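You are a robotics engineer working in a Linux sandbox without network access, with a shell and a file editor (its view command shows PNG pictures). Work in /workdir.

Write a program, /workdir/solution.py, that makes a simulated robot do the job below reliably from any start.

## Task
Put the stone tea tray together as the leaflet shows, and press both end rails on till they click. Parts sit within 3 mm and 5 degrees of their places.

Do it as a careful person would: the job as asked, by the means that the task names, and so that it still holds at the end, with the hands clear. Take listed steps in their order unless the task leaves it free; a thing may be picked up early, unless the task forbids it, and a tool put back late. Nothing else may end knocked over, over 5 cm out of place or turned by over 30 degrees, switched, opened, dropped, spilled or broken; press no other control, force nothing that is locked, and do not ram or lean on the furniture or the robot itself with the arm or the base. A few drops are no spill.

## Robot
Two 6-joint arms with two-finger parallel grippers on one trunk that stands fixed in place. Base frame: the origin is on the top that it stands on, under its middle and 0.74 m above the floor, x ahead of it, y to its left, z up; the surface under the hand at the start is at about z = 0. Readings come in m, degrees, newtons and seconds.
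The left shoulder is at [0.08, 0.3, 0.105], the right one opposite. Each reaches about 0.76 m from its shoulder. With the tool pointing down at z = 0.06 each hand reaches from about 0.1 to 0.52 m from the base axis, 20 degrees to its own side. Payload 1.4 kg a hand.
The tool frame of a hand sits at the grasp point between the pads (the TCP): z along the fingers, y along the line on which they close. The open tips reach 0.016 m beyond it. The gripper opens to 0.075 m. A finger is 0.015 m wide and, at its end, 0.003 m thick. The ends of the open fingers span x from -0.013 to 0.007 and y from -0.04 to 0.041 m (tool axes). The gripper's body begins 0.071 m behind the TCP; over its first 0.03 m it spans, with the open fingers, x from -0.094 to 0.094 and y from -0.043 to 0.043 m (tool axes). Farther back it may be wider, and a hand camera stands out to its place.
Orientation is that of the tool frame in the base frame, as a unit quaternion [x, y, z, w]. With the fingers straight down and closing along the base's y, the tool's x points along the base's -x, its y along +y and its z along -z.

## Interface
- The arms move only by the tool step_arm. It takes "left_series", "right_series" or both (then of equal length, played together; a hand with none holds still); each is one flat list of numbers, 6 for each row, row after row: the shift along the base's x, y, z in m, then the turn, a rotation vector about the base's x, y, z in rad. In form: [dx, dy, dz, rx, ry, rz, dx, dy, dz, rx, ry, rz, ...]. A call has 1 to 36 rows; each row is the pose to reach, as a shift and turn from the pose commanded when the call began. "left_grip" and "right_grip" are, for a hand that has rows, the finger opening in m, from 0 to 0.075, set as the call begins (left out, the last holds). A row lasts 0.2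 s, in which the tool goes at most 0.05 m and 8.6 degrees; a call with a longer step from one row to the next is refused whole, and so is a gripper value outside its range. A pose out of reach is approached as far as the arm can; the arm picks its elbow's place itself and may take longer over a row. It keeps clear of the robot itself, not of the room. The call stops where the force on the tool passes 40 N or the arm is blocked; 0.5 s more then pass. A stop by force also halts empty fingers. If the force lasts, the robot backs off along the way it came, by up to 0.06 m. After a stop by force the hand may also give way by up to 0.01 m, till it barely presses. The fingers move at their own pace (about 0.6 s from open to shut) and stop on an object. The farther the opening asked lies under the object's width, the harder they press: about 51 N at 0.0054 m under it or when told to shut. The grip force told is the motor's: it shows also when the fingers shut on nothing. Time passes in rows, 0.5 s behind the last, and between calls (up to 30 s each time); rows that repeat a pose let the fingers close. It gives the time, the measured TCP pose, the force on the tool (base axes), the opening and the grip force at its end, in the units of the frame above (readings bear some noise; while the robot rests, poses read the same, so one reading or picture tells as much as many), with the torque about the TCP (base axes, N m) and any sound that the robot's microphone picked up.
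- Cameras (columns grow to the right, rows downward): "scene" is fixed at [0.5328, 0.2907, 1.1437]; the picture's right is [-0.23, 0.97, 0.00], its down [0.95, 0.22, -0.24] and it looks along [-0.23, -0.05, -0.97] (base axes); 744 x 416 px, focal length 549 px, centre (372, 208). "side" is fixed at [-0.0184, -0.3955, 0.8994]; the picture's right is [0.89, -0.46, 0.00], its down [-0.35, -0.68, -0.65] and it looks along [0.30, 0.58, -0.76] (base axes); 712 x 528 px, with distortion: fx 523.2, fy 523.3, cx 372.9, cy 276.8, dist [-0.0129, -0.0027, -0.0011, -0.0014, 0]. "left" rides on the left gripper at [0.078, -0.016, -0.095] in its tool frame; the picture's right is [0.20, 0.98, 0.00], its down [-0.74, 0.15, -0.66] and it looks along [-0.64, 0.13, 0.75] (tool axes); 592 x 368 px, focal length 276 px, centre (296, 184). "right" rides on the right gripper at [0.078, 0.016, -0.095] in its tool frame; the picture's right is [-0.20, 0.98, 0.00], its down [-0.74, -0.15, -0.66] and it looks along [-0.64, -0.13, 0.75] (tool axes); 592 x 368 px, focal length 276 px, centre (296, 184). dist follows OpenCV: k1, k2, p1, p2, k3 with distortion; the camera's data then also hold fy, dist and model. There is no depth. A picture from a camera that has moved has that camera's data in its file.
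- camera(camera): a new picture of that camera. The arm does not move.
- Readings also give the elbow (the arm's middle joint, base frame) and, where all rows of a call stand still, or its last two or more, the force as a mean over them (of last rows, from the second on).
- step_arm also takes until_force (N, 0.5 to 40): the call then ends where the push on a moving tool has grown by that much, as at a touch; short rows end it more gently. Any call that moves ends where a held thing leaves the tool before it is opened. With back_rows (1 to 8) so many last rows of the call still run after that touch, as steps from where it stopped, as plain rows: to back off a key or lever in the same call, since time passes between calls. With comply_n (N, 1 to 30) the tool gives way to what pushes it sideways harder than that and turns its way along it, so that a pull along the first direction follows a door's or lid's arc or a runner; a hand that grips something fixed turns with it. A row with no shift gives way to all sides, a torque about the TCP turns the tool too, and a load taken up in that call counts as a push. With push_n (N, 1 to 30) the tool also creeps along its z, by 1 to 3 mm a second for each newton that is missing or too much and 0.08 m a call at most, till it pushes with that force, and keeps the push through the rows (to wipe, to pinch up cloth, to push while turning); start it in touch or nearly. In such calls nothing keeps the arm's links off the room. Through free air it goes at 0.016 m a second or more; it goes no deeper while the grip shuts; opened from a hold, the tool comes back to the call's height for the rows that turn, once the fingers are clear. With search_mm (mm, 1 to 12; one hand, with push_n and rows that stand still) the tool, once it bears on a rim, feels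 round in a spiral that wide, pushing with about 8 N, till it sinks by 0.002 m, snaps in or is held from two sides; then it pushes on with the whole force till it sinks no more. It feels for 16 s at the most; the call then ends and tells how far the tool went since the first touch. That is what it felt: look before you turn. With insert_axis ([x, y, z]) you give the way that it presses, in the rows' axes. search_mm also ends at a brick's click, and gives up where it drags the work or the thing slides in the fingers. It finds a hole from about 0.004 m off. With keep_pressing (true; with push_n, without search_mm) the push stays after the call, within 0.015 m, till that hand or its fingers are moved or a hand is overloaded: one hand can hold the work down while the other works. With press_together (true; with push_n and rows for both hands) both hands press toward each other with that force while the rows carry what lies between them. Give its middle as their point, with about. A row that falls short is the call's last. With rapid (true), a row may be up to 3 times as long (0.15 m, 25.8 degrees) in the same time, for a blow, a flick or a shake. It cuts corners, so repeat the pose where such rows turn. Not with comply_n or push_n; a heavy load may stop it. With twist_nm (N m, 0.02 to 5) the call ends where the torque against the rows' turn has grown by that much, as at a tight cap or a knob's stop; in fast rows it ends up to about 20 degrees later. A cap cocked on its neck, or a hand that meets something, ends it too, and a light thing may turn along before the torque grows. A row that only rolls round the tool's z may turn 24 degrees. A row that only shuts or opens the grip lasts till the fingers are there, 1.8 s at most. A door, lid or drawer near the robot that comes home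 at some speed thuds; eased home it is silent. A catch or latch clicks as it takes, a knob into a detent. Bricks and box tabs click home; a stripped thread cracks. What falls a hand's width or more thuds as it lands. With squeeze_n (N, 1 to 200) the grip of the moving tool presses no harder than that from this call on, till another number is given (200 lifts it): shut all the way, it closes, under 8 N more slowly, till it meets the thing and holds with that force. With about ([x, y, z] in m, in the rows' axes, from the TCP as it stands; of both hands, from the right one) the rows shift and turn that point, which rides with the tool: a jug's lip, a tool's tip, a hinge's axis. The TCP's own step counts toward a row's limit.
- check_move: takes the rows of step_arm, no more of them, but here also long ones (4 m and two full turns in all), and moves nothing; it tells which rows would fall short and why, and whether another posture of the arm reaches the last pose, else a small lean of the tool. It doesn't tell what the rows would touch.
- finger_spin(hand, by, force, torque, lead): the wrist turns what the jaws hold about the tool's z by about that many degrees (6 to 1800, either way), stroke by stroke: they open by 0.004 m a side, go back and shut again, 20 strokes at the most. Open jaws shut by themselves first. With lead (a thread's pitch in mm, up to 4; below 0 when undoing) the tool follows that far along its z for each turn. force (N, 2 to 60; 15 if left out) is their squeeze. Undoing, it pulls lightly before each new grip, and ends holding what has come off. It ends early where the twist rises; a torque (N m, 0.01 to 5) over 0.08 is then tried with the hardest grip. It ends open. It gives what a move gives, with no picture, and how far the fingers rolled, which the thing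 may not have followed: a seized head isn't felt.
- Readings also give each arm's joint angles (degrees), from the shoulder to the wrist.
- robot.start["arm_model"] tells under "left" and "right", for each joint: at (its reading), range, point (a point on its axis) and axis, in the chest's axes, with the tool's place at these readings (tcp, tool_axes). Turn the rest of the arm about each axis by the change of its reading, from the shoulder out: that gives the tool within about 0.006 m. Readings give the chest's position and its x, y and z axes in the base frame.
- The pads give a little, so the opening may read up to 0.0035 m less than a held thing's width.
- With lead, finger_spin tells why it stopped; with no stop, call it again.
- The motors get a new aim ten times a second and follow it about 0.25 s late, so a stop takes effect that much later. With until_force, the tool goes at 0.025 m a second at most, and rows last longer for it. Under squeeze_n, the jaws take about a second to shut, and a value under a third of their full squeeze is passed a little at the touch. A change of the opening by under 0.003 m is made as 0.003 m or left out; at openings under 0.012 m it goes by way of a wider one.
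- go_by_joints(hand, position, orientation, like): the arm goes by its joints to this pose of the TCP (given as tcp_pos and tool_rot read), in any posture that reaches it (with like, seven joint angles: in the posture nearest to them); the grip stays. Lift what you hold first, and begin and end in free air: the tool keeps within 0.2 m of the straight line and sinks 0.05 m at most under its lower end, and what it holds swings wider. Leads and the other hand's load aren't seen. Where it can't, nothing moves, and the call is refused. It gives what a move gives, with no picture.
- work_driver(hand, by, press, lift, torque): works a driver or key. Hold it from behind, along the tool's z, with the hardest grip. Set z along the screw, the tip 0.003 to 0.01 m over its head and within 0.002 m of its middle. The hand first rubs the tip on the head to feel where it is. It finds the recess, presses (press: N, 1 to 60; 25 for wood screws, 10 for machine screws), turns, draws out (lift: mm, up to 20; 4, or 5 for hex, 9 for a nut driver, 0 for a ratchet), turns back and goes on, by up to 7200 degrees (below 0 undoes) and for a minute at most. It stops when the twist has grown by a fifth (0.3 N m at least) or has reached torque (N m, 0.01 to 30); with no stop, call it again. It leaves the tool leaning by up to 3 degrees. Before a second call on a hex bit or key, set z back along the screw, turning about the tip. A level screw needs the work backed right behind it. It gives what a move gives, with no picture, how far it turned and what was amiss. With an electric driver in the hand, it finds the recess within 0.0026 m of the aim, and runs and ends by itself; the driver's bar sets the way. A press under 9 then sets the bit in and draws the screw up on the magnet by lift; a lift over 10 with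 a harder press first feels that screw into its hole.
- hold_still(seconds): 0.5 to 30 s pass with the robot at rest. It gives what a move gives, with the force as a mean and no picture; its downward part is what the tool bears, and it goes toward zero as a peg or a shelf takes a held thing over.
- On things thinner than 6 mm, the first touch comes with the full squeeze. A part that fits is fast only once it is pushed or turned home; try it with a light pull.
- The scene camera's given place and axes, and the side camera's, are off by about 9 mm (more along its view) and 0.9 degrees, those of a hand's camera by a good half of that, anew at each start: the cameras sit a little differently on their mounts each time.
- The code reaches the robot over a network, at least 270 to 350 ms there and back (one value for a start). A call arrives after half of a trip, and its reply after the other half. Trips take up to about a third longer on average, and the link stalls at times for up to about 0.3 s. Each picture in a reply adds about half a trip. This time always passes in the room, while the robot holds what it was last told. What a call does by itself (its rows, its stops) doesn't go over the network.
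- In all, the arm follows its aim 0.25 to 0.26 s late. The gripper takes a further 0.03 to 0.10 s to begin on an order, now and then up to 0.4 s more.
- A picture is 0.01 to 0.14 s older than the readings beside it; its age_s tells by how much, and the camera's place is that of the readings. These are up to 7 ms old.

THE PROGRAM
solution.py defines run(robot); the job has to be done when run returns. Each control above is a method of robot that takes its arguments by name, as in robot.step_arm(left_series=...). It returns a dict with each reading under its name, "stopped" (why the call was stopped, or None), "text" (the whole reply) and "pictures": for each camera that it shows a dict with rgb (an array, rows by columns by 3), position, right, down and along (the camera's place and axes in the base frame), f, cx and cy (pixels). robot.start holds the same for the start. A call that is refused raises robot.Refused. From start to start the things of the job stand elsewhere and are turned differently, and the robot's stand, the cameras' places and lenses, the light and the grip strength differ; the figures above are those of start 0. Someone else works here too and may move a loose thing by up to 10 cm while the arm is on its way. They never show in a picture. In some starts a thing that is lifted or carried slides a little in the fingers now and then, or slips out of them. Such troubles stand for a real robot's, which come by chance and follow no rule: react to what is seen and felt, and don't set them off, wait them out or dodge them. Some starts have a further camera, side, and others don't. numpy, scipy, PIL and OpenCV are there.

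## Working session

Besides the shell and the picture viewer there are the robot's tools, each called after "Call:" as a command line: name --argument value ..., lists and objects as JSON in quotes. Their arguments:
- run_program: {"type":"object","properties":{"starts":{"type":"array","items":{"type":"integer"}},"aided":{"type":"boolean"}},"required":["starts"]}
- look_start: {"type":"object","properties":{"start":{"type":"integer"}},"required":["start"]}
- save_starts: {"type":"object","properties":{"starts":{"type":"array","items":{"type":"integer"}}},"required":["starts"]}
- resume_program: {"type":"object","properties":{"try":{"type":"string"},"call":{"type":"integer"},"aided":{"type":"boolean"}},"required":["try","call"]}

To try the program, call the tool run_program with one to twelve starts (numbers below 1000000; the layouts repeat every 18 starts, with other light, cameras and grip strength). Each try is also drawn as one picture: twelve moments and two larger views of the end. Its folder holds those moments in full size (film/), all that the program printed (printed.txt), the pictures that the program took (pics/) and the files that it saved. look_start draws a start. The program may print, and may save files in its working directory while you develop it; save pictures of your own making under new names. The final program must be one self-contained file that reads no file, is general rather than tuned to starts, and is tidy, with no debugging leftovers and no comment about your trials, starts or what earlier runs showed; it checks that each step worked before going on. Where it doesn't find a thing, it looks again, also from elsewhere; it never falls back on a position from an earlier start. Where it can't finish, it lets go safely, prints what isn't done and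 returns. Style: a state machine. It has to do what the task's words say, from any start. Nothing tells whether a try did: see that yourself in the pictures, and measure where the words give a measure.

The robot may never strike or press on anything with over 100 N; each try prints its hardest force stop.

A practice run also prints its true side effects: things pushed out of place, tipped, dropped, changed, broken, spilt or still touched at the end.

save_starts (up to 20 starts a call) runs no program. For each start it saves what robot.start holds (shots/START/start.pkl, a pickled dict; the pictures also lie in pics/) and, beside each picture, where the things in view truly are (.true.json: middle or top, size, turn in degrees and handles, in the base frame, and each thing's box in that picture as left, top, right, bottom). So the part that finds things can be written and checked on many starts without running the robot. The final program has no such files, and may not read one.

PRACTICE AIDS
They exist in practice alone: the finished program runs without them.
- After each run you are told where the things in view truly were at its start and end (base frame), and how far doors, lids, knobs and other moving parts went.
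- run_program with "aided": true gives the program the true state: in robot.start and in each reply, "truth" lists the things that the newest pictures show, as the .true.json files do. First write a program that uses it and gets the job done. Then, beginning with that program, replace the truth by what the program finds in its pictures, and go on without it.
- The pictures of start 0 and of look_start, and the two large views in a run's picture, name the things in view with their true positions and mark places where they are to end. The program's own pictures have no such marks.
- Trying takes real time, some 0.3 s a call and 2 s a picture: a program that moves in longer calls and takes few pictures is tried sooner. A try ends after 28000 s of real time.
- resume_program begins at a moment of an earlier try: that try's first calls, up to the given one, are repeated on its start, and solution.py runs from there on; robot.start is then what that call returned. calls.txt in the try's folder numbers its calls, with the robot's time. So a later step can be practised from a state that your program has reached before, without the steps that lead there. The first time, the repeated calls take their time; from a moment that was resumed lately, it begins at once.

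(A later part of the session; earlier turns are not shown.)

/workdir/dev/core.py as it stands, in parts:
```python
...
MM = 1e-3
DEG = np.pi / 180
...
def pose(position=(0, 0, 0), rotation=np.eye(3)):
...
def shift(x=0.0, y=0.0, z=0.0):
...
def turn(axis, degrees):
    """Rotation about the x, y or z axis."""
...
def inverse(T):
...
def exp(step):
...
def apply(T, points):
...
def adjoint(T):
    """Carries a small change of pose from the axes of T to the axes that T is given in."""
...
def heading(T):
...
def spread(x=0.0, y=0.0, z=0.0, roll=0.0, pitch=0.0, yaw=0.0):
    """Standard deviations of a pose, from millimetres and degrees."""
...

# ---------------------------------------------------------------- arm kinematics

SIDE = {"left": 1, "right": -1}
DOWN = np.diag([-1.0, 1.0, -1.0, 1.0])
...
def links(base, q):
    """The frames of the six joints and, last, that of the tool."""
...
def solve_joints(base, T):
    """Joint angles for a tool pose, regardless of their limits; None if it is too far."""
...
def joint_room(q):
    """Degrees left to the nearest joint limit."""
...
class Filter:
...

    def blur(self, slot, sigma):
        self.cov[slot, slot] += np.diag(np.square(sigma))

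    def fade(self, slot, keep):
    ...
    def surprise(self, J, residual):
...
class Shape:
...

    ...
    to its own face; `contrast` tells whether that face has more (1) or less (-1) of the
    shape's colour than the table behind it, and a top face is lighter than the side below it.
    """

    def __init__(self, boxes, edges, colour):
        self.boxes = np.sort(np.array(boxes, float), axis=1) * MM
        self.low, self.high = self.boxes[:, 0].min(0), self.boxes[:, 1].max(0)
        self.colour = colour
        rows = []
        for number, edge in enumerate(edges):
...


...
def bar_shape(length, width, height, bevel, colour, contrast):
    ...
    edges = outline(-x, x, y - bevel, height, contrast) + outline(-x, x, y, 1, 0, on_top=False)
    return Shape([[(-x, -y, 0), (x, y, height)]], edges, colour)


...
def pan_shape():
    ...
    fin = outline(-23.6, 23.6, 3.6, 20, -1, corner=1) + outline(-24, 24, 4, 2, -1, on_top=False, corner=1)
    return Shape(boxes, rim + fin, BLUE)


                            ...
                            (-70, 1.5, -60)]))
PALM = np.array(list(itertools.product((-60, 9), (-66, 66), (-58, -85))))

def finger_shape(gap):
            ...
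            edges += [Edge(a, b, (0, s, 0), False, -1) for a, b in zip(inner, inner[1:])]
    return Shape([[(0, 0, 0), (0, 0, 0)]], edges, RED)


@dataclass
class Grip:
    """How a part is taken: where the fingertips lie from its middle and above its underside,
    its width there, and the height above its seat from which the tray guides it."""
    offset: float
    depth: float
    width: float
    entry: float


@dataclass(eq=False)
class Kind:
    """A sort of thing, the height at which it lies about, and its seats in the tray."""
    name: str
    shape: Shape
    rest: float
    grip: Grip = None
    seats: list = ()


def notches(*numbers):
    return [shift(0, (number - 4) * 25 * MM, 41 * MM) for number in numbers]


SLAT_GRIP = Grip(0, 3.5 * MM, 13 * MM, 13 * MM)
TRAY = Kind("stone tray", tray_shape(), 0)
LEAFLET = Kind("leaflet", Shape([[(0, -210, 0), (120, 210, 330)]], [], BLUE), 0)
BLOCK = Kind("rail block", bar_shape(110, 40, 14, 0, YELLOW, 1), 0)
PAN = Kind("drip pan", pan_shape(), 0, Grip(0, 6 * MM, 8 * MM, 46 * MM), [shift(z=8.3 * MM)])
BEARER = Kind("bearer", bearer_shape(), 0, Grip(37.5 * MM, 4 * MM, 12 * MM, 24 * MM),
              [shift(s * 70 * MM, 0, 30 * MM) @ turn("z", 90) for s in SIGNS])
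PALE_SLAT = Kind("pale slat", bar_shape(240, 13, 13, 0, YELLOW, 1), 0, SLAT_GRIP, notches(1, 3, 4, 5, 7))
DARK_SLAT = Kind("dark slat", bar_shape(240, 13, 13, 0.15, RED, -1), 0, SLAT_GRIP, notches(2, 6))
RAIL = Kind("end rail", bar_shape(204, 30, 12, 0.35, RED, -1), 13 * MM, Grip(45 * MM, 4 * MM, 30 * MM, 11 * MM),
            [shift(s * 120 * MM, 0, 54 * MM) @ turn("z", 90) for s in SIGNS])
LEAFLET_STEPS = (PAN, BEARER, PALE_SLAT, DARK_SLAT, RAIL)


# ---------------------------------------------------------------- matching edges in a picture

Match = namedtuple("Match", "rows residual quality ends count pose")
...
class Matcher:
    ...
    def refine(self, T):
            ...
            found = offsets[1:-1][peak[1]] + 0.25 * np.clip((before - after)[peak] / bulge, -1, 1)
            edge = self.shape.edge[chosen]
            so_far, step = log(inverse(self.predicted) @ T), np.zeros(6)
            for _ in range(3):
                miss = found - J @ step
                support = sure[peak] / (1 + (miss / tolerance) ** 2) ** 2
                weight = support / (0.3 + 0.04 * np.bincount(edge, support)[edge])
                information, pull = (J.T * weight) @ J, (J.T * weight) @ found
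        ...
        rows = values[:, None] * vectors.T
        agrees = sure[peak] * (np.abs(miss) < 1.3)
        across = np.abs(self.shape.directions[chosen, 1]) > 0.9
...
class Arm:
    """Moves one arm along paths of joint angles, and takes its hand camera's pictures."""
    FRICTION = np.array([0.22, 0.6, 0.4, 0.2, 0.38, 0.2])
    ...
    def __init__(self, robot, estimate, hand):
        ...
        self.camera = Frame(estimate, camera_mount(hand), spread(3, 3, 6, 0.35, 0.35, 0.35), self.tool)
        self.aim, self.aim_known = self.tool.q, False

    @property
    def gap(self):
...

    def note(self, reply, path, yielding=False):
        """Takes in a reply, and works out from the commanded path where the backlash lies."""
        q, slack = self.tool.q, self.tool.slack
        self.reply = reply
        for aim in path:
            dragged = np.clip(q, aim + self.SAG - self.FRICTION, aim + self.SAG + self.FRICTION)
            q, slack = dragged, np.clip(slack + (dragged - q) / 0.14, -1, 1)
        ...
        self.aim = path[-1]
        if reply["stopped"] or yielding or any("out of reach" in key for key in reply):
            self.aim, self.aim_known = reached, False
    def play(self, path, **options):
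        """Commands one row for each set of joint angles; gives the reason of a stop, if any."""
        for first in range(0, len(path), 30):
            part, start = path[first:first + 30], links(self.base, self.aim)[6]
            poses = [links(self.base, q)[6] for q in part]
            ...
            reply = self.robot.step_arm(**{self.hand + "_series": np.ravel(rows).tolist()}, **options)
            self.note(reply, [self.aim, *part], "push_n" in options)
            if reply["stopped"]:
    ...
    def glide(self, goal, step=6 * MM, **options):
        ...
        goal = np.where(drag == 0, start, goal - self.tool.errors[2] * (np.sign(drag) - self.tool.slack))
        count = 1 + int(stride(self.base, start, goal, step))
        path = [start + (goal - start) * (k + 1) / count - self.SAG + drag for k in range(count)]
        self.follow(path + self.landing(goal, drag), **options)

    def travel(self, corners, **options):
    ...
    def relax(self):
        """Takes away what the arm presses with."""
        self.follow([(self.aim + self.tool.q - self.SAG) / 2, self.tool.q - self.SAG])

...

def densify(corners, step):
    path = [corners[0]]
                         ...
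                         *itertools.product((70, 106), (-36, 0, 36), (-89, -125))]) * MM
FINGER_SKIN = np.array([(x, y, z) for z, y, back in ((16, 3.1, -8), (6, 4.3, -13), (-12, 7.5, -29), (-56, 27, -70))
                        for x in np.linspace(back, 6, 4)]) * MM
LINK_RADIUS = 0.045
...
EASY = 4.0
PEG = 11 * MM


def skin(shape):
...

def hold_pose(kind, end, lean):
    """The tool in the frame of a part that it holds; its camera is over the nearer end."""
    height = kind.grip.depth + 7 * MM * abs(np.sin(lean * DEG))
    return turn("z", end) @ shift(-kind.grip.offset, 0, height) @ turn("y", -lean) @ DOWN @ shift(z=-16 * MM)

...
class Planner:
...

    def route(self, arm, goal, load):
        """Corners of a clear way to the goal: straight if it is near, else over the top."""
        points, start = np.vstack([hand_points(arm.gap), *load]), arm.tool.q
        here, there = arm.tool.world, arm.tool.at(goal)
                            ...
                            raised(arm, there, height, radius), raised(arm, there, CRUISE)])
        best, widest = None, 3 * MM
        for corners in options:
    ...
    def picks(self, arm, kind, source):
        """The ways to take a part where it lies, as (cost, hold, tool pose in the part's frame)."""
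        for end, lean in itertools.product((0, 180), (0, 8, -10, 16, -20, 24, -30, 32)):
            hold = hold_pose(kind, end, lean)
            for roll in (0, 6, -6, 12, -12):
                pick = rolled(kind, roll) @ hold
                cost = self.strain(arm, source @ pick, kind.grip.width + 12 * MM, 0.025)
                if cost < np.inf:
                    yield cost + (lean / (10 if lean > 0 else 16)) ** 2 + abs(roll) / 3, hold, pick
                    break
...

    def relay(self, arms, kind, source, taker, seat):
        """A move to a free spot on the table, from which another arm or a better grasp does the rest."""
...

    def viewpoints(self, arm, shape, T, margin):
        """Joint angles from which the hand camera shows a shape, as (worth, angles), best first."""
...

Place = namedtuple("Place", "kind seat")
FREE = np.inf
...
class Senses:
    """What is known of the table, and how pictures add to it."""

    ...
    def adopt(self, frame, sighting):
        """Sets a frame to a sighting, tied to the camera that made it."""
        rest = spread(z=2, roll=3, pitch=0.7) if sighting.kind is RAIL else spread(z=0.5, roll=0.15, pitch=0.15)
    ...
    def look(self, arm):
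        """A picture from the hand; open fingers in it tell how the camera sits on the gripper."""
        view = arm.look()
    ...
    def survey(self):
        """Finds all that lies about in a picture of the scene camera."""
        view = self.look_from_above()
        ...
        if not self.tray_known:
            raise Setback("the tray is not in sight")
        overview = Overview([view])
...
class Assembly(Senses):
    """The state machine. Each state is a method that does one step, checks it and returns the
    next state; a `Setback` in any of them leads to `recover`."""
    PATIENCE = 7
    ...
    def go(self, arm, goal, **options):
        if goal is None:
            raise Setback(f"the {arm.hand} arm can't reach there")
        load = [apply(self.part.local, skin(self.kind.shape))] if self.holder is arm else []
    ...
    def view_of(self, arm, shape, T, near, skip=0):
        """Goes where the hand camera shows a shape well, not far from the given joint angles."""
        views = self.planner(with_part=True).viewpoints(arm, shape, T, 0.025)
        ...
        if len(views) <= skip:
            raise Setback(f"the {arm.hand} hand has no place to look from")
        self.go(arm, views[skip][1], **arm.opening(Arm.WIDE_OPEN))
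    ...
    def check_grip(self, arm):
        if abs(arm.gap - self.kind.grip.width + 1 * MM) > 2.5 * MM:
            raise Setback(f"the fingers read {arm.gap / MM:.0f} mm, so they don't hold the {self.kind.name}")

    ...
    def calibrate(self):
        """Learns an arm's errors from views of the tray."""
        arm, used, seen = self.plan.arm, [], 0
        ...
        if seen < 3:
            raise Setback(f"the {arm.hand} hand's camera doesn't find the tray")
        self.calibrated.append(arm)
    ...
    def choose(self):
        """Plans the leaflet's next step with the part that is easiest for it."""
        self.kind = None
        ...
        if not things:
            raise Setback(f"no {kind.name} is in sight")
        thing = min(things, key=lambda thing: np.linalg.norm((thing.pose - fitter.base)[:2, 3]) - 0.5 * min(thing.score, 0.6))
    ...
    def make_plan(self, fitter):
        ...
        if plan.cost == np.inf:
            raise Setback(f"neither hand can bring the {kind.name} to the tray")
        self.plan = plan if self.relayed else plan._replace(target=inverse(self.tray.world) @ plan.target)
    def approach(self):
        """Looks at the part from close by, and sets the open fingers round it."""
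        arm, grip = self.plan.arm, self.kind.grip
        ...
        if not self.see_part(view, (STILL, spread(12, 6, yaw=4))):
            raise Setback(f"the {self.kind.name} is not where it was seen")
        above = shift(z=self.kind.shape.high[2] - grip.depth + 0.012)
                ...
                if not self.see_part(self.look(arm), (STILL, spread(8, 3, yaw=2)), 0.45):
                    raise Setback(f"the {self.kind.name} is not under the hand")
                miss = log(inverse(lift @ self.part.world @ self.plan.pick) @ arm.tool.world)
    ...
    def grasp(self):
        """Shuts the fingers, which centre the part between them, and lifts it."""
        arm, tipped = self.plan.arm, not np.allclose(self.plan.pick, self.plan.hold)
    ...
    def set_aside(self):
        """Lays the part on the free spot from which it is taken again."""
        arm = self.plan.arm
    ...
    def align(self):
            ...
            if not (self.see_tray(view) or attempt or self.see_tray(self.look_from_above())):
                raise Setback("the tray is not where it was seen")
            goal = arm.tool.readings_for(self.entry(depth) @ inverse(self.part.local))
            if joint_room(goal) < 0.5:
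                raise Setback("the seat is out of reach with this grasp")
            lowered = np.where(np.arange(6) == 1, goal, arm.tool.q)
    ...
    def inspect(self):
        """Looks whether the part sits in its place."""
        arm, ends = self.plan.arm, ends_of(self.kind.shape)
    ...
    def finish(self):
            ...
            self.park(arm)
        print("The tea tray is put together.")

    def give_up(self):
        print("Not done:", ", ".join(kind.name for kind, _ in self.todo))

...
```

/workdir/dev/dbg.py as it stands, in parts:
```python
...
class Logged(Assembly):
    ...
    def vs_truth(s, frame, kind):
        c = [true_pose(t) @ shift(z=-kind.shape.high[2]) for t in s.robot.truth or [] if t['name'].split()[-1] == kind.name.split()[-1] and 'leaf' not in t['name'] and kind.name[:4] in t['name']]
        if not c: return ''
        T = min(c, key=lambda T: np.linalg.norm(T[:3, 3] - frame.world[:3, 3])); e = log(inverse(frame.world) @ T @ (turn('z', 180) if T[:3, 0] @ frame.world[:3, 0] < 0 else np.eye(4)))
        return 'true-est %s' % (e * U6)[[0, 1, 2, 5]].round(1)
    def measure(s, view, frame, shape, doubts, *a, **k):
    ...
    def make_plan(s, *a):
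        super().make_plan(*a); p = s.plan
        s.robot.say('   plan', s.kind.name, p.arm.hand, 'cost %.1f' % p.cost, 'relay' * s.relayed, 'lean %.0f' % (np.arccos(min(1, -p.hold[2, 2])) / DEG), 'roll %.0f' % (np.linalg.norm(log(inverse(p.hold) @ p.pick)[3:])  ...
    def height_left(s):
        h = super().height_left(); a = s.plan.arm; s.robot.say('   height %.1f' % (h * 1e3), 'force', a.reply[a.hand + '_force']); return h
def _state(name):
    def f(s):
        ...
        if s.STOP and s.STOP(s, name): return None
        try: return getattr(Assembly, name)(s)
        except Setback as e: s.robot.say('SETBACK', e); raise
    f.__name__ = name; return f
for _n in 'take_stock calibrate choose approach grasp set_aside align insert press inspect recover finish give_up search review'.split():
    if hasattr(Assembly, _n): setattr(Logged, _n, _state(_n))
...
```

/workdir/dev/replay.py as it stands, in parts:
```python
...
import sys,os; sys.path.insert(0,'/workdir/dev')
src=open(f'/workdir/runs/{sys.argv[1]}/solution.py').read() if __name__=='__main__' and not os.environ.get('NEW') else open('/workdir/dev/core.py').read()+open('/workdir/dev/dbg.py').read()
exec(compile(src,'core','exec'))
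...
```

```bash
cd /workdir && cp -r src /tmp/src_013 && python3 - <<'E'
import re
def sub(path, old, new, n=1):
    s=open(path).read(); assert s.count(old)>=1,(path,old); assert n==0 or s.count(old)==n,(path,old,s.count(old)); open(path,'w').write(s.replace(old,new))
A,B,C,D,E,F=['src/'+x for x in ('a_geom.py','b_shapes.py','c_vision.py','d_survey.py','e_arm.py','f_plan.py')]
# ---- geometry
sub(A,'''    def blur(self, slot, sigma):
        self.cov[slot, slot] += np.diag(np.square(sigma))
''','''    def blur(self, slot, sigma):
        self.cov[slot, slot] += covariance(sigma)
''')
sub(A,'''

# ---------------------------------------------------------------- arm kinematics''','''

def covariance(sigma):
    """From standard deviations, or from a matrix whose columns are independent deviations."""
    return np.diag(np.square(sigma)) if np.ndim(sigma) == 1 else sigma @ sigma.T


# ---------------------------------------------------------------- arm kinematics''')
# ---- shapes
sub(B,'''    shape's colour than the table behind it, and a top face is lighter than the side below it.
    """

    def __init__(self, boxes, edges, colour):''','''    shape's colour than the table behind it, and a top face is lighter than the side below it.
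    `vague` is how far the rounding of an edge may seem to shift it.
    """

    def __init__(self, boxes, edges, colour, vague=0.1):''')
sub(B,"        self.colour = colour\n","        self.colour, self.vague = colour, vague * MM\n")
sub(B,"return Shape([[(-x, -y, 0), (x, y, height)]], edges, colour)","return Shape([[(-x, -y, 0), (x, y, height)]], edges, colour, 0.15 + bevel / 3)")
sub(B,"return Shape(boxes, rim + fin, BLUE)","return Shape(boxes, rim + fin, BLUE, 0.3)")
sub(B,"return Shape([[(0, 0, 0), (0, 0, 0)]], edges, RED)","return Shape([[(0, 0, 0), (0, 0, 0)]], edges, RED, 0)")
sub(B,"(-60, 9), (-66, 66), (-58, -85)","(-60, 7.5), (-66, 66), (-60, -85)")
s=open(B).read(); s=s[:s.index('@dataclass\nclass Grip')]+'''@dataclass
class Grip:
    """How a part is taken: how far from its middle, how far above its underside, and its width there."""
    offsets: tuple
    depth: float
    width: float


@dataclass
class Fit:
    """How a part goes in. The tray guides it from `entry` above its seat; it comes to rest at
    `rest`, with `play` to each side. It feels for the opening in `rows` small moves as wide as
    `sweep`, with its far end raised by `dip` degrees at first."""
    entry: float
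    rest: float
    play: float
    rows: int
    sweep: np.ndarray
    dip: float


@dataclass(eq=False)
class Kind:
    """A sort of thing, the height at which it lies about, and its seats in the tray."""
    name: str
    shape: Shape
    rest: float = 0
    grip: Grip = None
    fit: Fit = None
    seats: list = ()


def notches(*numbers):
    return [shift(0, (number - 4) * 25 * MM, 41 * MM) for number in numbers]


def crosswise(x, z):
    return [shift(s * x * MM, 0, z * MM) @ turn("z", 90) for s in SIGNS]


SLAT = Grip((0,), 3.5 * MM, 13 * MM), Fit(13 * MM, 0, 1 * MM, 18, spread(2.8, 0.7), 0)
TRAY = Kind("stone tray", tray_shape())
LEAFLET = Kind("leaflet", Shape([[(0, -210, 0), (120, 210, 330)]], [], BLUE))
BLOCK = Kind("rail block", bar_shape(110, 40, 14, 0, YELLOW, 1))
PAN = Kind("drip pan", pan_shape(), 0, Grip((0,), 6 * MM, 8 * MM),
           Fit(46 * MM, 0, 3 * MM, 6, spread(1, 1), 0), [shift(z=8.3 * MM)])
BEARER = Kind("bearer", bearer_shape(), 0, Grip((37.5 * MM,), 4 * MM, 12 * MM),
              Fit(24 * MM, 0, 0.5 * MM, 22, spread(1.4, 1.2, yaw=0.5), 1), crosswise(70, 30))
PALE_SLAT = Kind("pale slat", bar_shape(240, 13, 13, 0, YELLOW, 1), 0, *SLAT, notches(1, 3, 4, 5, 7))
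DARK_SLAT = Kind("dark slat", bar_shape(240, 13, 13, 0.15, RED, -1), 0, *SLAT, notches(2, 6))
RAIL = Kind("end rail", bar_shape(204, 30, 12, 0.35, RED, -1), 13 * MM, Grip((45 * MM, 70 * MM), 4 * MM, 30 * MM),
            Fit(11 * MM, 1.5 * MM, 0.4 * MM, 34, spread(1.4, 1.4, yaw=0.7), 1.5), crosswise(120, 54))
LEAFLET_STEPS = (PAN, BEARER, PALE_SLAT, DARK_SLAT, RAIL)
'''; open(B,'w').write(s)
# ---- vision
sub(C,'''            edge = self.shape.edge[chosen]
            so_far''','''            edge = self.shape.edge[chosen]
            vague = self.shape.vague * self.view.focal / apply(T, self.shape.points[chosen])[:, 2]
            so_far''')
sub(C,'''                support = sure[peak] / (1 + (miss / tolerance) ** 2) ** 2
                weight = support / (0.3 + 0.04 * np.bincount(edge, support)[edge])''','''                support = sure[peak] / (1 + miss ** 2 / (tolerance ** 2 + 2 * vague ** 2)) ** 2
                weight = support / (0.3 + (0.035 + vague ** 2) * np.bincount(edge, support)[edge])''')
sub(C,"(np.abs(miss) < 1.3)","(np.abs(miss) < np.hypot(1.25, 2 * vague))")
# ---- arm
sub(E,'''        self.aim, self.aim_known = self.tool.q, False

''','''        self.aim, self.aim_known, self.clicked = self.tool.q, False, False

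''')
sub(E,'''    def note(self, reply, path, yielding=False):''','''    def note(self, reply, path):''')
sub(E,'''        self.reply = reply
        for aim''','''        self.reply = reply
        self.clicked |= any(sound in str(reply.get("heard")) for sound in ("click", "snap"))
        for aim''')
sub(E,'''if reply["stopped"] or yielding or any''','''if reply["stopped"] or any''')
sub(E,'''        for first in range(0, len(path), 30):
            part, start = path[first:first + 30], links(self.base, self.aim)[6]''','''        path = [q for a, b in zip([self.aim, *path], path) for q in steps(self.base, a, b, 0.044)]
        for first in range(0, len(path), 36):
            part, start = path[first:first + 36], links(self.base, self.aim)[6]''')
sub(E,'''[self.aim, *part], "push_n" in options)''','''[self.aim, *part])''')
sub(E,'''        count = 1 + int(stride(self.base, start, goal, step))
        path = [start + (goal - start) * (k + 1) / count - self.SAG + drag for k in range(count)]
        self.follow(path + self.landing(goal, drag), **options)
''','''        self.follow([*(steps(self.base, start, goal, step) - self.SAG + drag), *self.landing(goal, drag)], **options)

    def trace(self, goals):
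        """Follows a fine path that turns often, making up for friction and backlash at each turn."""
        ways = np.diff([self.tool.q, *goals], axis=0).clip(-0.05, 0.05) / 0.05
        path = goals - self.SAG + ways * self.FRICTION - self.tool.errors[2] * (ways - self.tool.slack)
        self.follow([*path, goals[-1] - self.SAG])
''')
sub(E,'''        self.follow([(self.aim + self.tool.q - self.SAG) / 2, self.tool.q - self.SAG])''','''        self.follow([*steps(self.base, self.aim, self.tool.q - self.SAG, 0.012)])''')
sub(E,'''def densify(''','''def steps(base, start, goal, step):
    return np.linspace(start, goal, 2 + int(stride(base, start, goal, step)))[1:]


def densify(''')
# ---- planner
sub(F,'''FINGER_SKIN = np.array([(x, y, z) for z, y, back in ((16, 3.1, -8), (6, 4.3, -13), (-12, 7.5, -29), (-56, 27, -70))
                        for x in np.linspace(back, 6, 4)]) * MM''','''FINGER_LEVELS = ((16, 3.1, -8), (6, 4.3, -13), (-12, 7.5, -29), (-24, 12.6, -40), (-35, 17.2, -50), (-56, 27, -70))
FINGER_SKIN = np.array([(x, y, z) for z, y, back in FINGER_LEVELS for x in np.linspace(back, 6, 4)]) * MM''')
sub(F,"def hold_pose(kind, end, lean):","def hold_pose(kind, offset, end, lean):")
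sub(F,"shift(-kind.grip.offset, 0, height)","shift(-offset, 0, height)")
sub(F,'''    def route(self, arm, goal, load):
        """Corners of a clear way to the goal: straight if it is near, else over the top."""
        points, start = np.vstack([hand_points(arm.gap), *load]), arm.tool.q''','''    def route(self, arm, goal, gap, load):
        """Corners of a clear way to the goal: straight if it is near, else over the top."""
        points, start = np.vstack([hand_points(gap), *load]), arm.tool.q''')
sub(F,"best, widest = None, 3 * MM","best, widest = None, 1 * MM")
sub(F,'''        for end, lean in itertools.product((0, 180), (0, 8, -10, 16, -20, 24, -30, 32)):
            hold = hold_pose(kind, end, lean)''','''        for offset, end, lean in itertools.product(kind.grip.offsets, (0, 180), (0, 8, -10, 16, -20, 24, -30, 32)):
            hold = hold_pose(kind, offset, end, lean)''')
sub(F,"kind.grip.width + 12 * MM, 0.025)","kind.grip.width + MARGIN, 0.025)")
sub(F,'''                    yield cost + (lean / (10 if lean > 0 else 16)) ** 2 + abs(roll) / 3, hold, pick''','''                    cost += (lean / (10 if lean > 0 else 16)) ** 2 + abs(roll) / 3 + (offset != kind.grip.offsets[0])
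                    yield cost, hold, pick''')
sub(F,"PEG = 11 * MM\n","PEG = 11 * MM\nMARGIN = 11 * MM\n")
s=open(F).read(); a=s.index('    def relay('); b=s.index('    def viewpoints(')
s=s[:a]+'''    def relay(self, offers, kind, taker, seat):
        """A move to a free spot on the table, from which another arm or a better grasp does the rest;
        `offers` holds the picks of each arm."""
        outline, best = skin(kind.shape), Plan(np.inf, None, None, None, None)
        grid = itertools.product(np.arange(0.14, 0.53, 0.025), np.arange(-0.55, 0.56, 0.025), range(0, 180, 15))
        spots = np.array([shift(x, y, min(kind.rest, PEG)) @ turn("z", angle) for x, y, angle in grid])
        for arm, picks in offers.items():
            picks = sorted(picks, key=lambda entry: entry[0])[:6]
            far = np.array([np.linalg.norm(spots[:, :2, 3] - a.base[:2, 3], axis=1) for a in (arm, taker)])
            order, tries = np.argsort(np.abs(far - 0.3).max(0)), 60
            for spot in spots[order]:
                if not picks or not tries or best.cost < picks[0][0] + 1:
                    break
                if self.distance(apply(spot, outline), 1).min() > 0.02:
                    tries -= 1
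                    first = self.transfer(arm, kind, picks, spot, 0.03)
                    if first.cost < best.cost:
                        rest = self.transfer(taker, kind, self.picks(taker, kind, spot), seat, kind.fit.entry).cost
                        if rest < EASY and first.cost + rest < best.cost:
                            best = first._replace(cost=first.cost + rest)
        return best

'''+s[b:]; open(F,'w').write(s)
E
cat > src/g_senses.py <<'E'


# ---------------------------------------------------------------- what is known of the table

Place = namedtuple("Place", "kind seat")
FREE = np.inf
STILL = spread()


def merit(match):
    if match is None:
        return 0.0
    return match.quality if match.ends is None else 0.75 * match.quality + 0.25 * match.ends


class Senses:
    """What is known of the table, and how pictures add to it."""

    def __init__(self, robot):
        self.robot, self.filter = robot, Filter()
        self.arms = [Arm(robot, self.filter, hand) for hand in SIDE]
        self.overhead = Frame(self.filter, picture_pose(robot.start["pictures"]["scene"]), spread(7, 7, 12, 0.9, 0.9, 0.9))
        self.tray, self.part = (Frame(self.filter, np.eye(4), STILL) for _ in range(2))
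        self.kind = self.leaflet = None
        self.tray_known = False
        self.loose, self.seated = [], []

    @property
    def holder(self):
        return next((arm for arm in self.arms if self.part.parent is arm.tool), None)

    def tray_things(self):
        return [(self.tray.world, TRAY)] + [(self.tray.world @ seat, kind) for kind, seat in self.seated]

    def planner(self, with_part=False):
        things = [(thing.pose, thing.kind) for thing in self.loose] + self.tray_things()
        things += [(self.leaflet.pose @ turn("y", LEAFLET_LEAN), LEAFLET)] if self.leaflet else []
        things += [(self.part.world, self.kind)] if with_part and self.kind else []
        return Planner([(T, kind.shape.boxes) for T, kind in things])

    def adopt(self, frame, sighting):
        """Sets a frame to a sighting, tied to the camera that made it."""
        rest = spread(z=2, roll=3, pitch=0.7) if sighting.kind is RAIL else spread(z=0.5, roll=0.15, pitch=0.15)
        if sighting.camera is None:
            frame.reset(sighting.pose, rest + spread(4, 4, yaw=2))
            return
        frame.reset(sighting.pose, rest + spread(150, 150, yaw=20))
        x, y, z = (inverse(frame.world) @ sighting.camera.world)[:3, 3]
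        rows = np.array([[1, 0, -x / z, 0, 0, 0], [0, 1, -y / z, 0, 0, 0], [0, 0, 0, 0, 0, 1]])
        self.filter.update(rows / [[5 * MM], [3.5 * MM], [1.5 * DEG]] @ frame.against(sighting.camera), np.zeros(3))

    def measure(self, view, frame, shape, doubts, blockers=(), on_table=True, enough=0.55, good=0.9, news=True):
        """Matches a shape in a view. Each doubt is a way in which the thing may have moved; it is
        tried while the match is not good, and believed where it explains the picture clearly better.
        A view that is no news counts only if it shows such a move."""
        J, to_camera = frame.against(view.camera), inverse(view.camera.world)
        blockers = [(to_camera @ T, kind.shape.boxes) for T, kind in blockers]
        best = believed = None
        for doubt in doubts:
            if merit(best) < good:
                cov = J @ self.filter.cov @ J.T + covariance(doubt)
                match = Matcher(view, shape, to_camera @ frame.world, cov, blockers, on_table).run()
                if merit(match) > merit(best) + 0.08:
                    best, believed = match, doubt
        if merit(best) < enough:
            return None
        if news or believed is not doubts[0]:
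            frame.loosen(believed)
            self.filter.update(best.rows @ J, best.residual)
        return best

    def look(self, arm):
        """A picture from the hand; open fingers in it tell how the camera sits on the gripper."""
        view = arm.look()
        if arm.gap > 0.07:
            J = adjoint(inverse(arm.tool.world)) @ (arm.tool.jacobian() - arm.camera.jacobian())
            match = Matcher(view, finger_shape(arm.gap), inverse(arm.camera.local), J @ self.filter.cov @ J.T).run()
            if match and match.quality > 0.45 and self.filter.surprise(match.rows @ J / 2, match.residual / 2) < 16:
                self.filter.update(match.rows @ J / 2, match.residual / 2)
        return arm.hide_fingers(view)

    def see_tray(self, view, doubts=(STILL, spread(4, 4, yaw=1.5), spread(35, 35, yaw=8))):
        blockers = self.tray_things()[1:] + ([(self.part.world, self.kind)] if self.kind else [])
        blockers += [(self.leaflet.pose @ turn("y", LEAFLET_LEAN), LEAFLET)] if self.leaflet else []
        return self.measure(view, self.tray, TRAY.shape, doubts, blockers, enough=0.5, good=0.85)

    def see_part(self, view, doubts, **limits):
        return self.measure(view, self.part, self.kind.shape, doubts, self.tray_things(), self.part.parent is None, **limits)

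    def see_held(self, view, news):
        """Looks whether the part has slid or swivelled between the fingers."""
        pads = adjoint(pose(apply(inverse(self.part.local), (0, 0, 13 * MM))))
        slides = (STILL, pads * spread(1, 0, 1, 0, 0.5), pads * spread(3, 0, 3, 0, 3), pads * spread(8, 0, 4, 0, 10))
        return self.see_part(view, slides, enough=0.45, good=0.75, news=news)

    def look_from_above(self):
        view = View(self.robot.camera(camera="scene")["pictures"]["scene"], self.overhead)
        for arm in self.arms:
            arm.hide_from(view)
        return view

    def missing(self, kind):
        """How many parts of a kind are neither seated nor being worked on."""
        return len(kind.seats) - sum(place.kind is kind for place in self.seated) - (self.kind is kind)

    def survey(self):
        """Finds all that lies about in a picture of the scene camera."""
        view = self.look_from_above()
        if not (self.tray_known and self.see_tray(view)):
            self.tray_known = False
            for sighting in Overview([view]).find([TRAY], 0.3, {TRAY: 1}):
                self.adopt(self.tray, sighting)
                self.tray_known = self.see_tray(view, [STILL]) is not None
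        if not self.tray_known:
            raise Setback("the tray is not in sight")
        overview = Overview([view])
        self.leaflet = overview.find_leaflet() or self.leaflet
        overview.claim(self.tray.world, TRAY.shape.low, TRAY.shape.high, 3 * MM)
        counts = {BLOCK: 2, **{kind: self.missing(kind) for kind in LEAFLET_STEPS}}
        self.loose = []
        for kinds, limit in (([PAN], 0.5), ([BEARER, PALE_SLAT], 0.45), ([RAIL, DARK_SLAT], 0.35), ([BLOCK], 0.7)):
            self.loose += overview.find([kind for kind in kinds if counts[kind]], limit, counts)
E
rm src/g_job.py; cat > src/h_job.py <<'E'


# ---------------------------------------------------------------- the job

DRAWN_IN = np.array([0, -15.7, 96.3, 84.4, 0, 0])
PARKED = (np.array([140, 25, 57, 82, 0, 0]), np.array([100, -15.7, 96.3, 84.4, 0, 0]))


def ends_of(shape):
    return np.array([(shape.low[0], 0, 0), (shape.high[0], 0, 0)])


class Assembly(Senses):
    """The state machine. Each state is a method that does one step, checks it and returns the
    next state; a `Setback` in any of them leads to `recover`."""
    PATIENCE = 10

    def __init__(self, robot):
        super().__init__(robot)
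        self.todo = [Place(kind, seat) for kind in LEAFLET_STEPS for seat in kind.seats]
        self.calibrated, self.plan, self.relayed, self.setbacks = [], None, False, 0

    def run(self):
        state = self.take_stock
        while state:
            try:
                state = state()
            except (Setback, self.robot.Refused) as trouble:
                state = self.retry(self.recover, trouble)

    def retry(self, state, reason):
        print(f"Setback: {reason}.")
        self.setbacks += 1
        return state if self.setbacks < self.PATIENCE else self.give_up

    # ---- moves and checks that the states share

    @property
    def fitter(self):
        return min(self.arms, key=lambda arm: np.linalg.norm((self.tray.world - arm.base)[:2, 3]))

    def go(self, arm, goal, gap=None):
        if goal is None:
            raise Setback(f"the {arm.hand} arm can't reach there")
        load = [apply(self.part.local, skin(self.kind.shape))] if self.holder is arm else []
        corners = self.planner(with_part=not load).route(arm, goal, arm.gap if gap is None else gap, load)
        arm.travel(corners, **({} if gap is None else arm.opening(gap)))

    @staticmethod
    def joints_for(arm, T):
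        goal = arm.tool.readings_for(T)
        if joint_room(goal) < 0.5:
            raise Setback(f"the {arm.hand} arm can't reach there")
        return goal

    def glide(self, arm, T, **options):
        arm.glide(self.joints_for(arm, T), **options)

    def rise(self, arm, height):
        arm.glide(raised(arm, arm.tool.world, arm.tool.world[2, 3] + height))

    def park(self, arm, where=PARKED[0]):
        goal = where * (SIDE[arm.hand], 1, 1, 1, 1, 1)
        if np.abs(arm.tool.q - goal).max() > 3:
            swings = [DRAWN_IN + (swing, 0, 0, 0, 0, 0) for swing in (arm.tool.q[0], 100 * SIDE[arm.hand])]
            arm.travel([raised(arm, arm.tool.world, CRUISE), *swings, goal])

    def view_of(self, arm, shape, T, near, skip=0):
        """Goes where the hand camera shows a shape well, not far from the given joint angles."""
        views = self.planner(with_part=True).viewpoints(arm, shape, T, 0.025)
        views.sort(key=lambda view: -view[0] / (1 + np.abs(view[1] - near).max() / 150))
        if not views:
            raise Setback(f"the {arm.hand} hand has no place to look from")
        self.go(arm, views[skip % len(views)][1], Arm.WIDE_OPEN)
        return self.look(arm)

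    def gripping(self, arm):
        return abs(arm.gap - self.kind.grip.width + 1 * MM) < 2.5 * MM

    def check_grip(self, arm):
        if not self.gripping(arm):
            raise Setback(f"the fingers read {arm.gap / MM:.0f} mm, so they don't hold the {self.kind.name}")

    def over_target(self, height):
        """The pose of the part at a height above the place that it is bound for."""
        return (np.eye(4) if self.relayed else self.tray.world) @ shift(z=height) @ self.plan.target

    def holding(self, height):
        return self.over_target(height) @ inverse(self.part.local)

    def height_left(self):
        """How far the held part still is above its place, at the fingers."""
        return self.plan.arm.tool.world[2, 3] - self.holding(0)[2, 3]

    def let_go(self, arm, parent):
        arm.relax()
        self.part.attach(parent)
        arm.grip(self.kind.grip.width + 8 * MM)
        self.rise(arm, 0.03)

    def make_plan(self):
        """Chooses the arm and the grasp, and a spot on the way if the part has to change hands."""
        (kind, seat), fitter, planner = self.todo[0], self.fitter, self.planner()
        offers = {arm: list(planner.picks(arm, kind, self.part.world)) for arm in self.arms}
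        plans = [planner.transfer(arm, kind, offers[arm], self.tray.world @ seat, kind.fit.entry + 0.01, 1) for arm in offers]
        plan = min((plan._replace(cost=plan.cost + 8 * (plan.arm is not fitter)) for plan in plans), key=lambda plan: plan.cost)
        self.relayed = False
        if plan.cost > (1e3 if kind is RAIL else 6):
            relay = planner.relay(offers, kind, fitter, self.tray.world @ seat)
            if relay.cost + 5 < plan.cost:
                plan, self.relayed = relay, True
        if plan.cost == np.inf:
            raise Setback(f"neither hand can bring the {kind.name} to the tray")
        self.plan = plan if self.relayed else plan._replace(target=inverse(self.tray.world) @ plan.target)

    def hover(self, height, tolerance, first=False):
        """Looks and corrects till the held part is at a height straight above its seat."""
        arm, ends = self.plan.arm, ends_of(self.kind.shape)
        for attempt in range(4):
            self.check_grip(arm)
            view, news = self.look(arm), first and not attempt
            self.see_held(view, news)
            if not self.see_tray(view) and news and not self.see_tray(self.look_from_above()):
                return False
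            miss = np.abs(apply(self.part.world, ends) - apply(self.over_target(height), ends)).max(0)
            if np.hypot(*miss[:2]) < tolerance and miss[2] < 3 * MM:
                break
            self.glide(arm, self.holding(height))
        return True

    def feel_in(self, top, bottom, scale):
        """Lowers the part slowly in small sweeps, so that its ends find their openings."""
        arm, fit, near = self.plan.arm, self.kind.fit, np.sign(self.plan.hold[0, 0])
        end, goals = shift(near * (self.kind.shape.high[0] - 7 * MM)), []
        for row, share in enumerate(np.linspace(0, 1, fit.rows)):
            sweep = scale * fit.sweep * np.sin(2 * np.pi * row / np.array([4.4, 5.7, 1, 1, 1, 5]))
            dip = turn("y", near * fit.dip * min(1, (1 - share) / 0.35))
            T = self.over_target(top + (bottom - top) * share) @ end @ exp(sweep) @ dip @ inverse(end)
            goals.append(self.joints_for(arm, T @ inverse(self.part.local)))
        arm.trace(np.vstack([steps(arm.base, arm.tool.q, goals[0], 4 * MM), *goals]))
        self.tray.loosen(spread(0.2, 0.2, yaw=0.05))

    # ---- the states

    def take_stock(self):
        """Clears the scene camera's view and finds the tray and all that lies about."""
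        for arm in self.arms:
            self.park(arm, PARKED[self.setbacks % 4 == 3])
        self.survey()
        if self.holder:
            return self.put_down if self.relayed else self.align
        return self.inspect if self.kind else self.choose

    def calibrate(self):
        """Learns an arm's errors from views of the tray."""
        arm, used, seen = self.plan.arm, [], 0
        towards = self.tray.world[:2, 3] - arm.base[:2, 3]
        goal = solve_joints(arm.base, arm.base @ turn("z", np.arctan2(towards[1], towards[0]) / DEG) @ shift(0.22, 0, 0.06) @ DOWN)
        while seen < 7 and len(used) < 12:
            self.go(arm, goal, Arm.WIDE_OPEN)
            used.append(goal)
            seen += self.see_tray(self.look(arm), [STILL]) is not None
            views = self.planner().viewpoints(arm, TRAY.shape, self.tray.world, 0.035 if seen else 0.06)
            novelty = [worth * np.linalg.norm((np.array(used) - q) * (1, 1, 1, 2, 2, 0.5), axis=1).min() for worth, q in views]
            goal = views[np.argmax(novelty)][1] if views else goal + (8, 0, 0, 0, 0, 0)
        if seen < 3:
            raise Setback(f"the {arm.hand} hand's camera doesn't find the tray")
        self.calibrated.append(arm)
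        return self.choose

    def choose(self):
        """Plans the leaflet's next step with the part that is easiest for it."""
        self.kind = None
        if not self.todo:
            return self.finish
        kind, fitter = self.todo[0].kind, self.fitter
        if fitter not in self.calibrated:
            self.plan = Plan(0, fitter, None, None, None)
            return self.calibrate
        things = [thing for thing in self.loose if thing.kind is kind]
        if not things:
            raise Setback(f"no {kind.name} is in sight")
        thing = min(things, key=lambda thing: np.linalg.norm((thing.pose - fitter.base)[:2, 3]) - 0.5 * min(thing.score, 0.6))
        self.loose.remove(thing)
        self.adopt(self.part, thing)
        self.make_plan()
        if self.plan.arm not in self.calibrated:
            self.loose.append(thing)
            self.park(fitter)
            return self.calibrate
        self.kind = kind
        return self.approach

    def approach(self):
        """Looks at the part from close by, and sets the open fingers round it."""
        arm, grip = self.plan.arm, self.kind.grip
        for other in self.arms:
            if other is not arm:
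                self.park(other)
        near = self.joints_for(arm, self.part.world @ self.plan.pick)
        view = self.view_of(arm, self.kind.shape, self.part.world, near, 5 * (self.setbacks // 2))
        if not self.see_part(view, (STILL, spread(12, 6, yaw=4))):
            raise Setback(f"the {self.kind.name} is not where it was seen")
        above = shift(z=self.kind.shape.high[2] - grip.depth + 0.012)
        self.go(arm, arm.tool.readings_for(above @ self.part.world @ self.plan.pick), grip.width + MARGIN)
        for lift, tolerance in ((above, 3 * MM), (np.eye(4), 2.5 * MM)):
            for attempt in range(4):
                if attempt or lift is not above:
                    self.glide(arm, lift @ self.part.world @ self.plan.pick)
                if not self.see_part(self.look(arm), (STILL, spread(8, 3, yaw=2)), enough=0.45, good=0.8):
                    raise Setback(f"the {self.kind.name} is not under the hand")
                miss = np.linalg.norm((lift @ self.part.world @ self.plan.pick - arm.tool.world)[:3, 3])
                if miss < tolerance:
                    break
            if miss > 2 * tolerance:
                raise Setback(f"the hand stays {miss / MM:.0f} mm from its place at the {self.kind.name}")
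        return self.grasp

    def grasp(self):
        """Shuts the fingers, which centre the part between them, and lifts it."""
        arm, tipped = self.plan.arm, not np.allclose(self.plan.pick, self.plan.hold)
        in_tray = self.part.parent is self.tray
        self.part.attach(arm.tool)
        arm.grip(0)
        self.check_grip(arm)
        self.part.loosen(spread(0.6, 10, 2 if tipped else 0.5, 20, 0.3, 10))
        for _ in range(2):
            self.part.pin(inverse(self.plan.hold), spread(FREE, 0.4, FREE, 0.7, FREE, 0.3))
        self.rise(arm, 0.025 + in_tray * self.kind.fit.entry)
        self.check_grip(arm)
        return self.set_aside if self.relayed else self.align

    def put_down(self):
        """Finds a free spot for the held part, so that it can be taken anew."""
        arm, hold = self.holder, inverse(self.part.local)
        plan = self.planner().relay({arm: [(0, hold, hold)]}, self.kind, self.fitter, self.tray.world @ self.todo[0].seat)
        if plan.cost == np.inf:
            raise Setback(f"there is no free spot for the {self.kind.name}")
        self.plan, self.relayed = plan, True
        return self.set_aside

    def set_aside(self):
        """Lays the part on the free spot from which it is taken again."""
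        arm = self.plan.arm
        self.go(arm, arm.tool.readings_for(self.holding(0.03)))
        self.check_grip(arm)
        self.see_held(self.look(arm), True)
        self.glide(arm, self.holding(-3 * MM))
        if self.height_left() > 7 * MM:
            raise Setback(f"the {self.kind.name} stays {self.height_left() / MM:.0f} mm above the table")
        self.let_go(arm, None)
        T = self.part.world
        self.loose.append(Sighting(self.kind, shift(*T[:2, 3], self.plan.target[2, 3]) @ turn("z", heading(T))))
        self.setbacks += 0.01
        return self.choose

    def align(self):
        """Brings the part over its seat."""
        arm, entry = self.plan.arm, self.kind.fit.entry
        if min(joint_room(arm.tool.readings_for(self.holding(height))) for height in (0, entry + 7 * MM)) < 1:
            return self.retry(self.put_down, "the seat is out of reach with this grasp")
        self.go(arm, raised(arm, self.holding(entry), self.holding(entry + 0.02)[2, 3]))
        if not self.hover(entry + 7 * MM, 2.5 * MM, first=True):
            return self.retry(self.take_stock, "the tray is not where it was seen")
        return self.insert

    def insert(self):
        """Feels the part into its seat and lets go of it there."""
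        arm, fit = self.plan.arm, self.kind.fit
        self.feel_in(fit.entry + 2 * MM, fit.entry - 9 * MM, 1 + 0.25 * (self.setbacks % 3))
        if self.height_left() < fit.entry - 3 * MM:
            if self.kind is PAN:
                self.hover(4 * MM, 1 * MM)
            self.glide(arm, self.holding(-4 * MM), step=4 * MM)
            if self.height_left() > fit.rest + 1 * MM:
                self.feel_in(fit.entry - 5 * MM, fit.entry - 15 * MM, 2)
                self.glide(arm, self.holding(-4 * MM), step=4 * MM)
        self.check_grip(arm)
        height = self.height_left()
        if height > 6.5 * MM:
            arm.relax()
            self.rise(arm, fit.entry + 0.02 - min(height, fit.entry))
            return self.retry(self.put_down if self.setbacks % 3 == 2 else self.align,
                              f"the {self.kind.name} stays {height / MM:.0f} mm above its seat")
        self.let_go(arm, self.tray)
        return self.inspect

    def inspect(self):
        """Looks whether the part sits in its place."""
        arm, fit, ends = self.plan.arm, self.kind.fit, ends_of(self.kind.shape)
        seat, play = shift(z=fit.rest) @ self.plan.target, 0.4 + fit.play / MM / 2
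        self.part.reset(seat, spread(play, play, 0.4, 0.5, 0.15, play / 3), self.tray)
        for skip in (0, 7, 20):
            view = self.view_of(arm, self.kind.shape, self.part.world, arm.tool.q, skip + self.setbacks)
            if not self.see_tray(view):
                continue
            if self.see_part(view, (STILL, spread(3, 2, 6, 1.5, 3, 1), spread(6, 8, 10, 3, 5, 4)), enough=0.5, good=0.72):
                break
        else:
            self.kind = None
            raise Setback(f"the {self.todo[0].kind.name} is not seen in its seat")
        miss = apply(self.part.local, ends) - apply(seat, ends)
        if np.linalg.norm(miss.mean(0)[:2]) > 2.3 * MM or miss[:, 2].max() > 3 * MM:
            return self.retry(self.take_again, f"the {self.kind.name} lies {np.abs(miss).max() / MM:.0f} mm off its seat")
        return self.press if self.kind is RAIL else self.tick_off

    def take_again(self):
        self.make_plan()
        return self.approach

    def press(self):
        """Presses the middle of a rail down with shut fingers till it clicks."""
        arm, planner, spot = self.plan.arm, self.planner(), self.over_target(self.kind.shape.high[2])
        tools = [spot @ turn("z", yaw) @ turn("y", -lean) @ DOWN @ shift(z=-16 * MM)
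                 for lean in (0, 8, 16, 24) for yaw in range(0, 360, 30)]
        T = min(tools, key=lambda T: planner.strain(arm, T, 0, 0.03) + 66 * (1 + T[2, 2]))
        self.go(arm, arm.tool.readings_for(shift(z=0.02) @ T), 0)
        for depth in (0.045, 0.075):
            if not arm.clicked:
                arm.play([*steps(arm.base, arm.aim, self.joints_for(arm, shift(z=-depth) @ T), 6 * MM)])
        arm.relax()
        self.rise(arm, 0.03)
        return self.tick_off if arm.clicked else self.retry(self.inspect, "the rail did not click")

    def tick_off(self):
        self.seated.append(self.todo.pop(0))
        self.setbacks = self.plan.arm.clicked = 0
        return self.choose

    def recover(self):
        """Takes the hands out of the work, and gives up a part that they no longer hold."""
        arm = self.holder
        if arm and not self.gripping(arm):
            self.part.attach(None)
            arm.grip(arm.gap + 8 * MM)
        if self.part.parent is None:
            self.kind = None
        for arm in self.arms:
            if arm.tool.world[2, 3] < CRUISE - 0.02:
                arm.relax()
                self.rise(arm, 0.03)
        return self.take_stock

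    def finish(self):
        for arm in self.arms:
            self.park(arm)
        print("The tea tray is put together.")

    def give_up(self):
        """Lays down what is held, if there is a place for it, and tells what is left to do."""
        try:
            if self.holder:
                self.put_down()()
            for arm in self.arms:
                self.park(arm)
        except (Setback, self.robot.Refused) as trouble:
            print(f"Setback: {trouble}.")
        print("Not done:", ", ".join(kind.name for kind, _ in self.todo))


def run(robot):
    Assembly(robot).run()
E
sed -i 's/^        self.setbacks += 0.01\n//' src/h_job.py && sed -i '/self.setbacks += 0.01/d' src/h_job.py
python3 - <<'E'
s=open('/workdir/dev/dbg.py').read()
s=s.replace("'take_stock calibrate choose approach grasp set_aside align insert press inspect recover finish give_up search review'","'take_stock calibrate choose approach grasp put_down set_aside align insert press inspect take_again recover finish give_up search fetch review'")
s=s.replace("        try: return getattr(Assembly, name)(s)\n        except Setback as e: s.robot.say('SETBACK', e); raise\n","        return getattr(Assembly, name)(s)\n")
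s=s.replace("    def height_left(s):","    def retry(s, state, reason):\n        s.robot.say('SETBACK', reason); return super().retry(state, reason)\n    def height_left(s):")
s=s.replace("s.robot.say('   plan', s.kind.name,","s.robot.say('   plan', s.todo[0].kind.name,").replace("'roll %.0f' %","'off %.0f' % abs(p.hold[0, 3] * 1e3), 'roll %.0f' %")
s=s.replace("return 'true-est %s' % (e * U6)[[0, 1, 2, 5]].round(1)","t = min(ts, key=lambda t: np.linalg.norm(t['centre'] - frame.world[:3, 3]))\n        return 'true-est %s' % (e * U6)[[0, 1, 2, 5]].round(1) + (' TILT %d' % t['tilt'] if t['tilt'] else '')")
s=s.replace("c = [true_pose(t) @ shift(z=-kind.shape.high[2]) for t in s.robot.truth or [] if t['name'].split()[-1] == kind.name.split()[-1] and 'leaf' not in t['name'] and kind.name[:4] in t['name']]","ts = [t for t in s.robot.truth or [] if t['name'].split()[-1] == kind.name.split()[-1] and 'leaf' not in t['name'] and kind.name[:4] in t['name']]\n        c = [true_pose(t) @ shift(z=-kind.shape.high[2]) for t in ts]")
open('/workdir/dev/dbg.py','w').write(s)
E
dev/build.sh dev/dbg.py; python3 -c "import sys; sys.path.insert(0,'/workdir'); import solution" && python3 -m pyflakes dev/core.py 2>&1 | head
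```

```text
python3.13: No module named pyflakes
```

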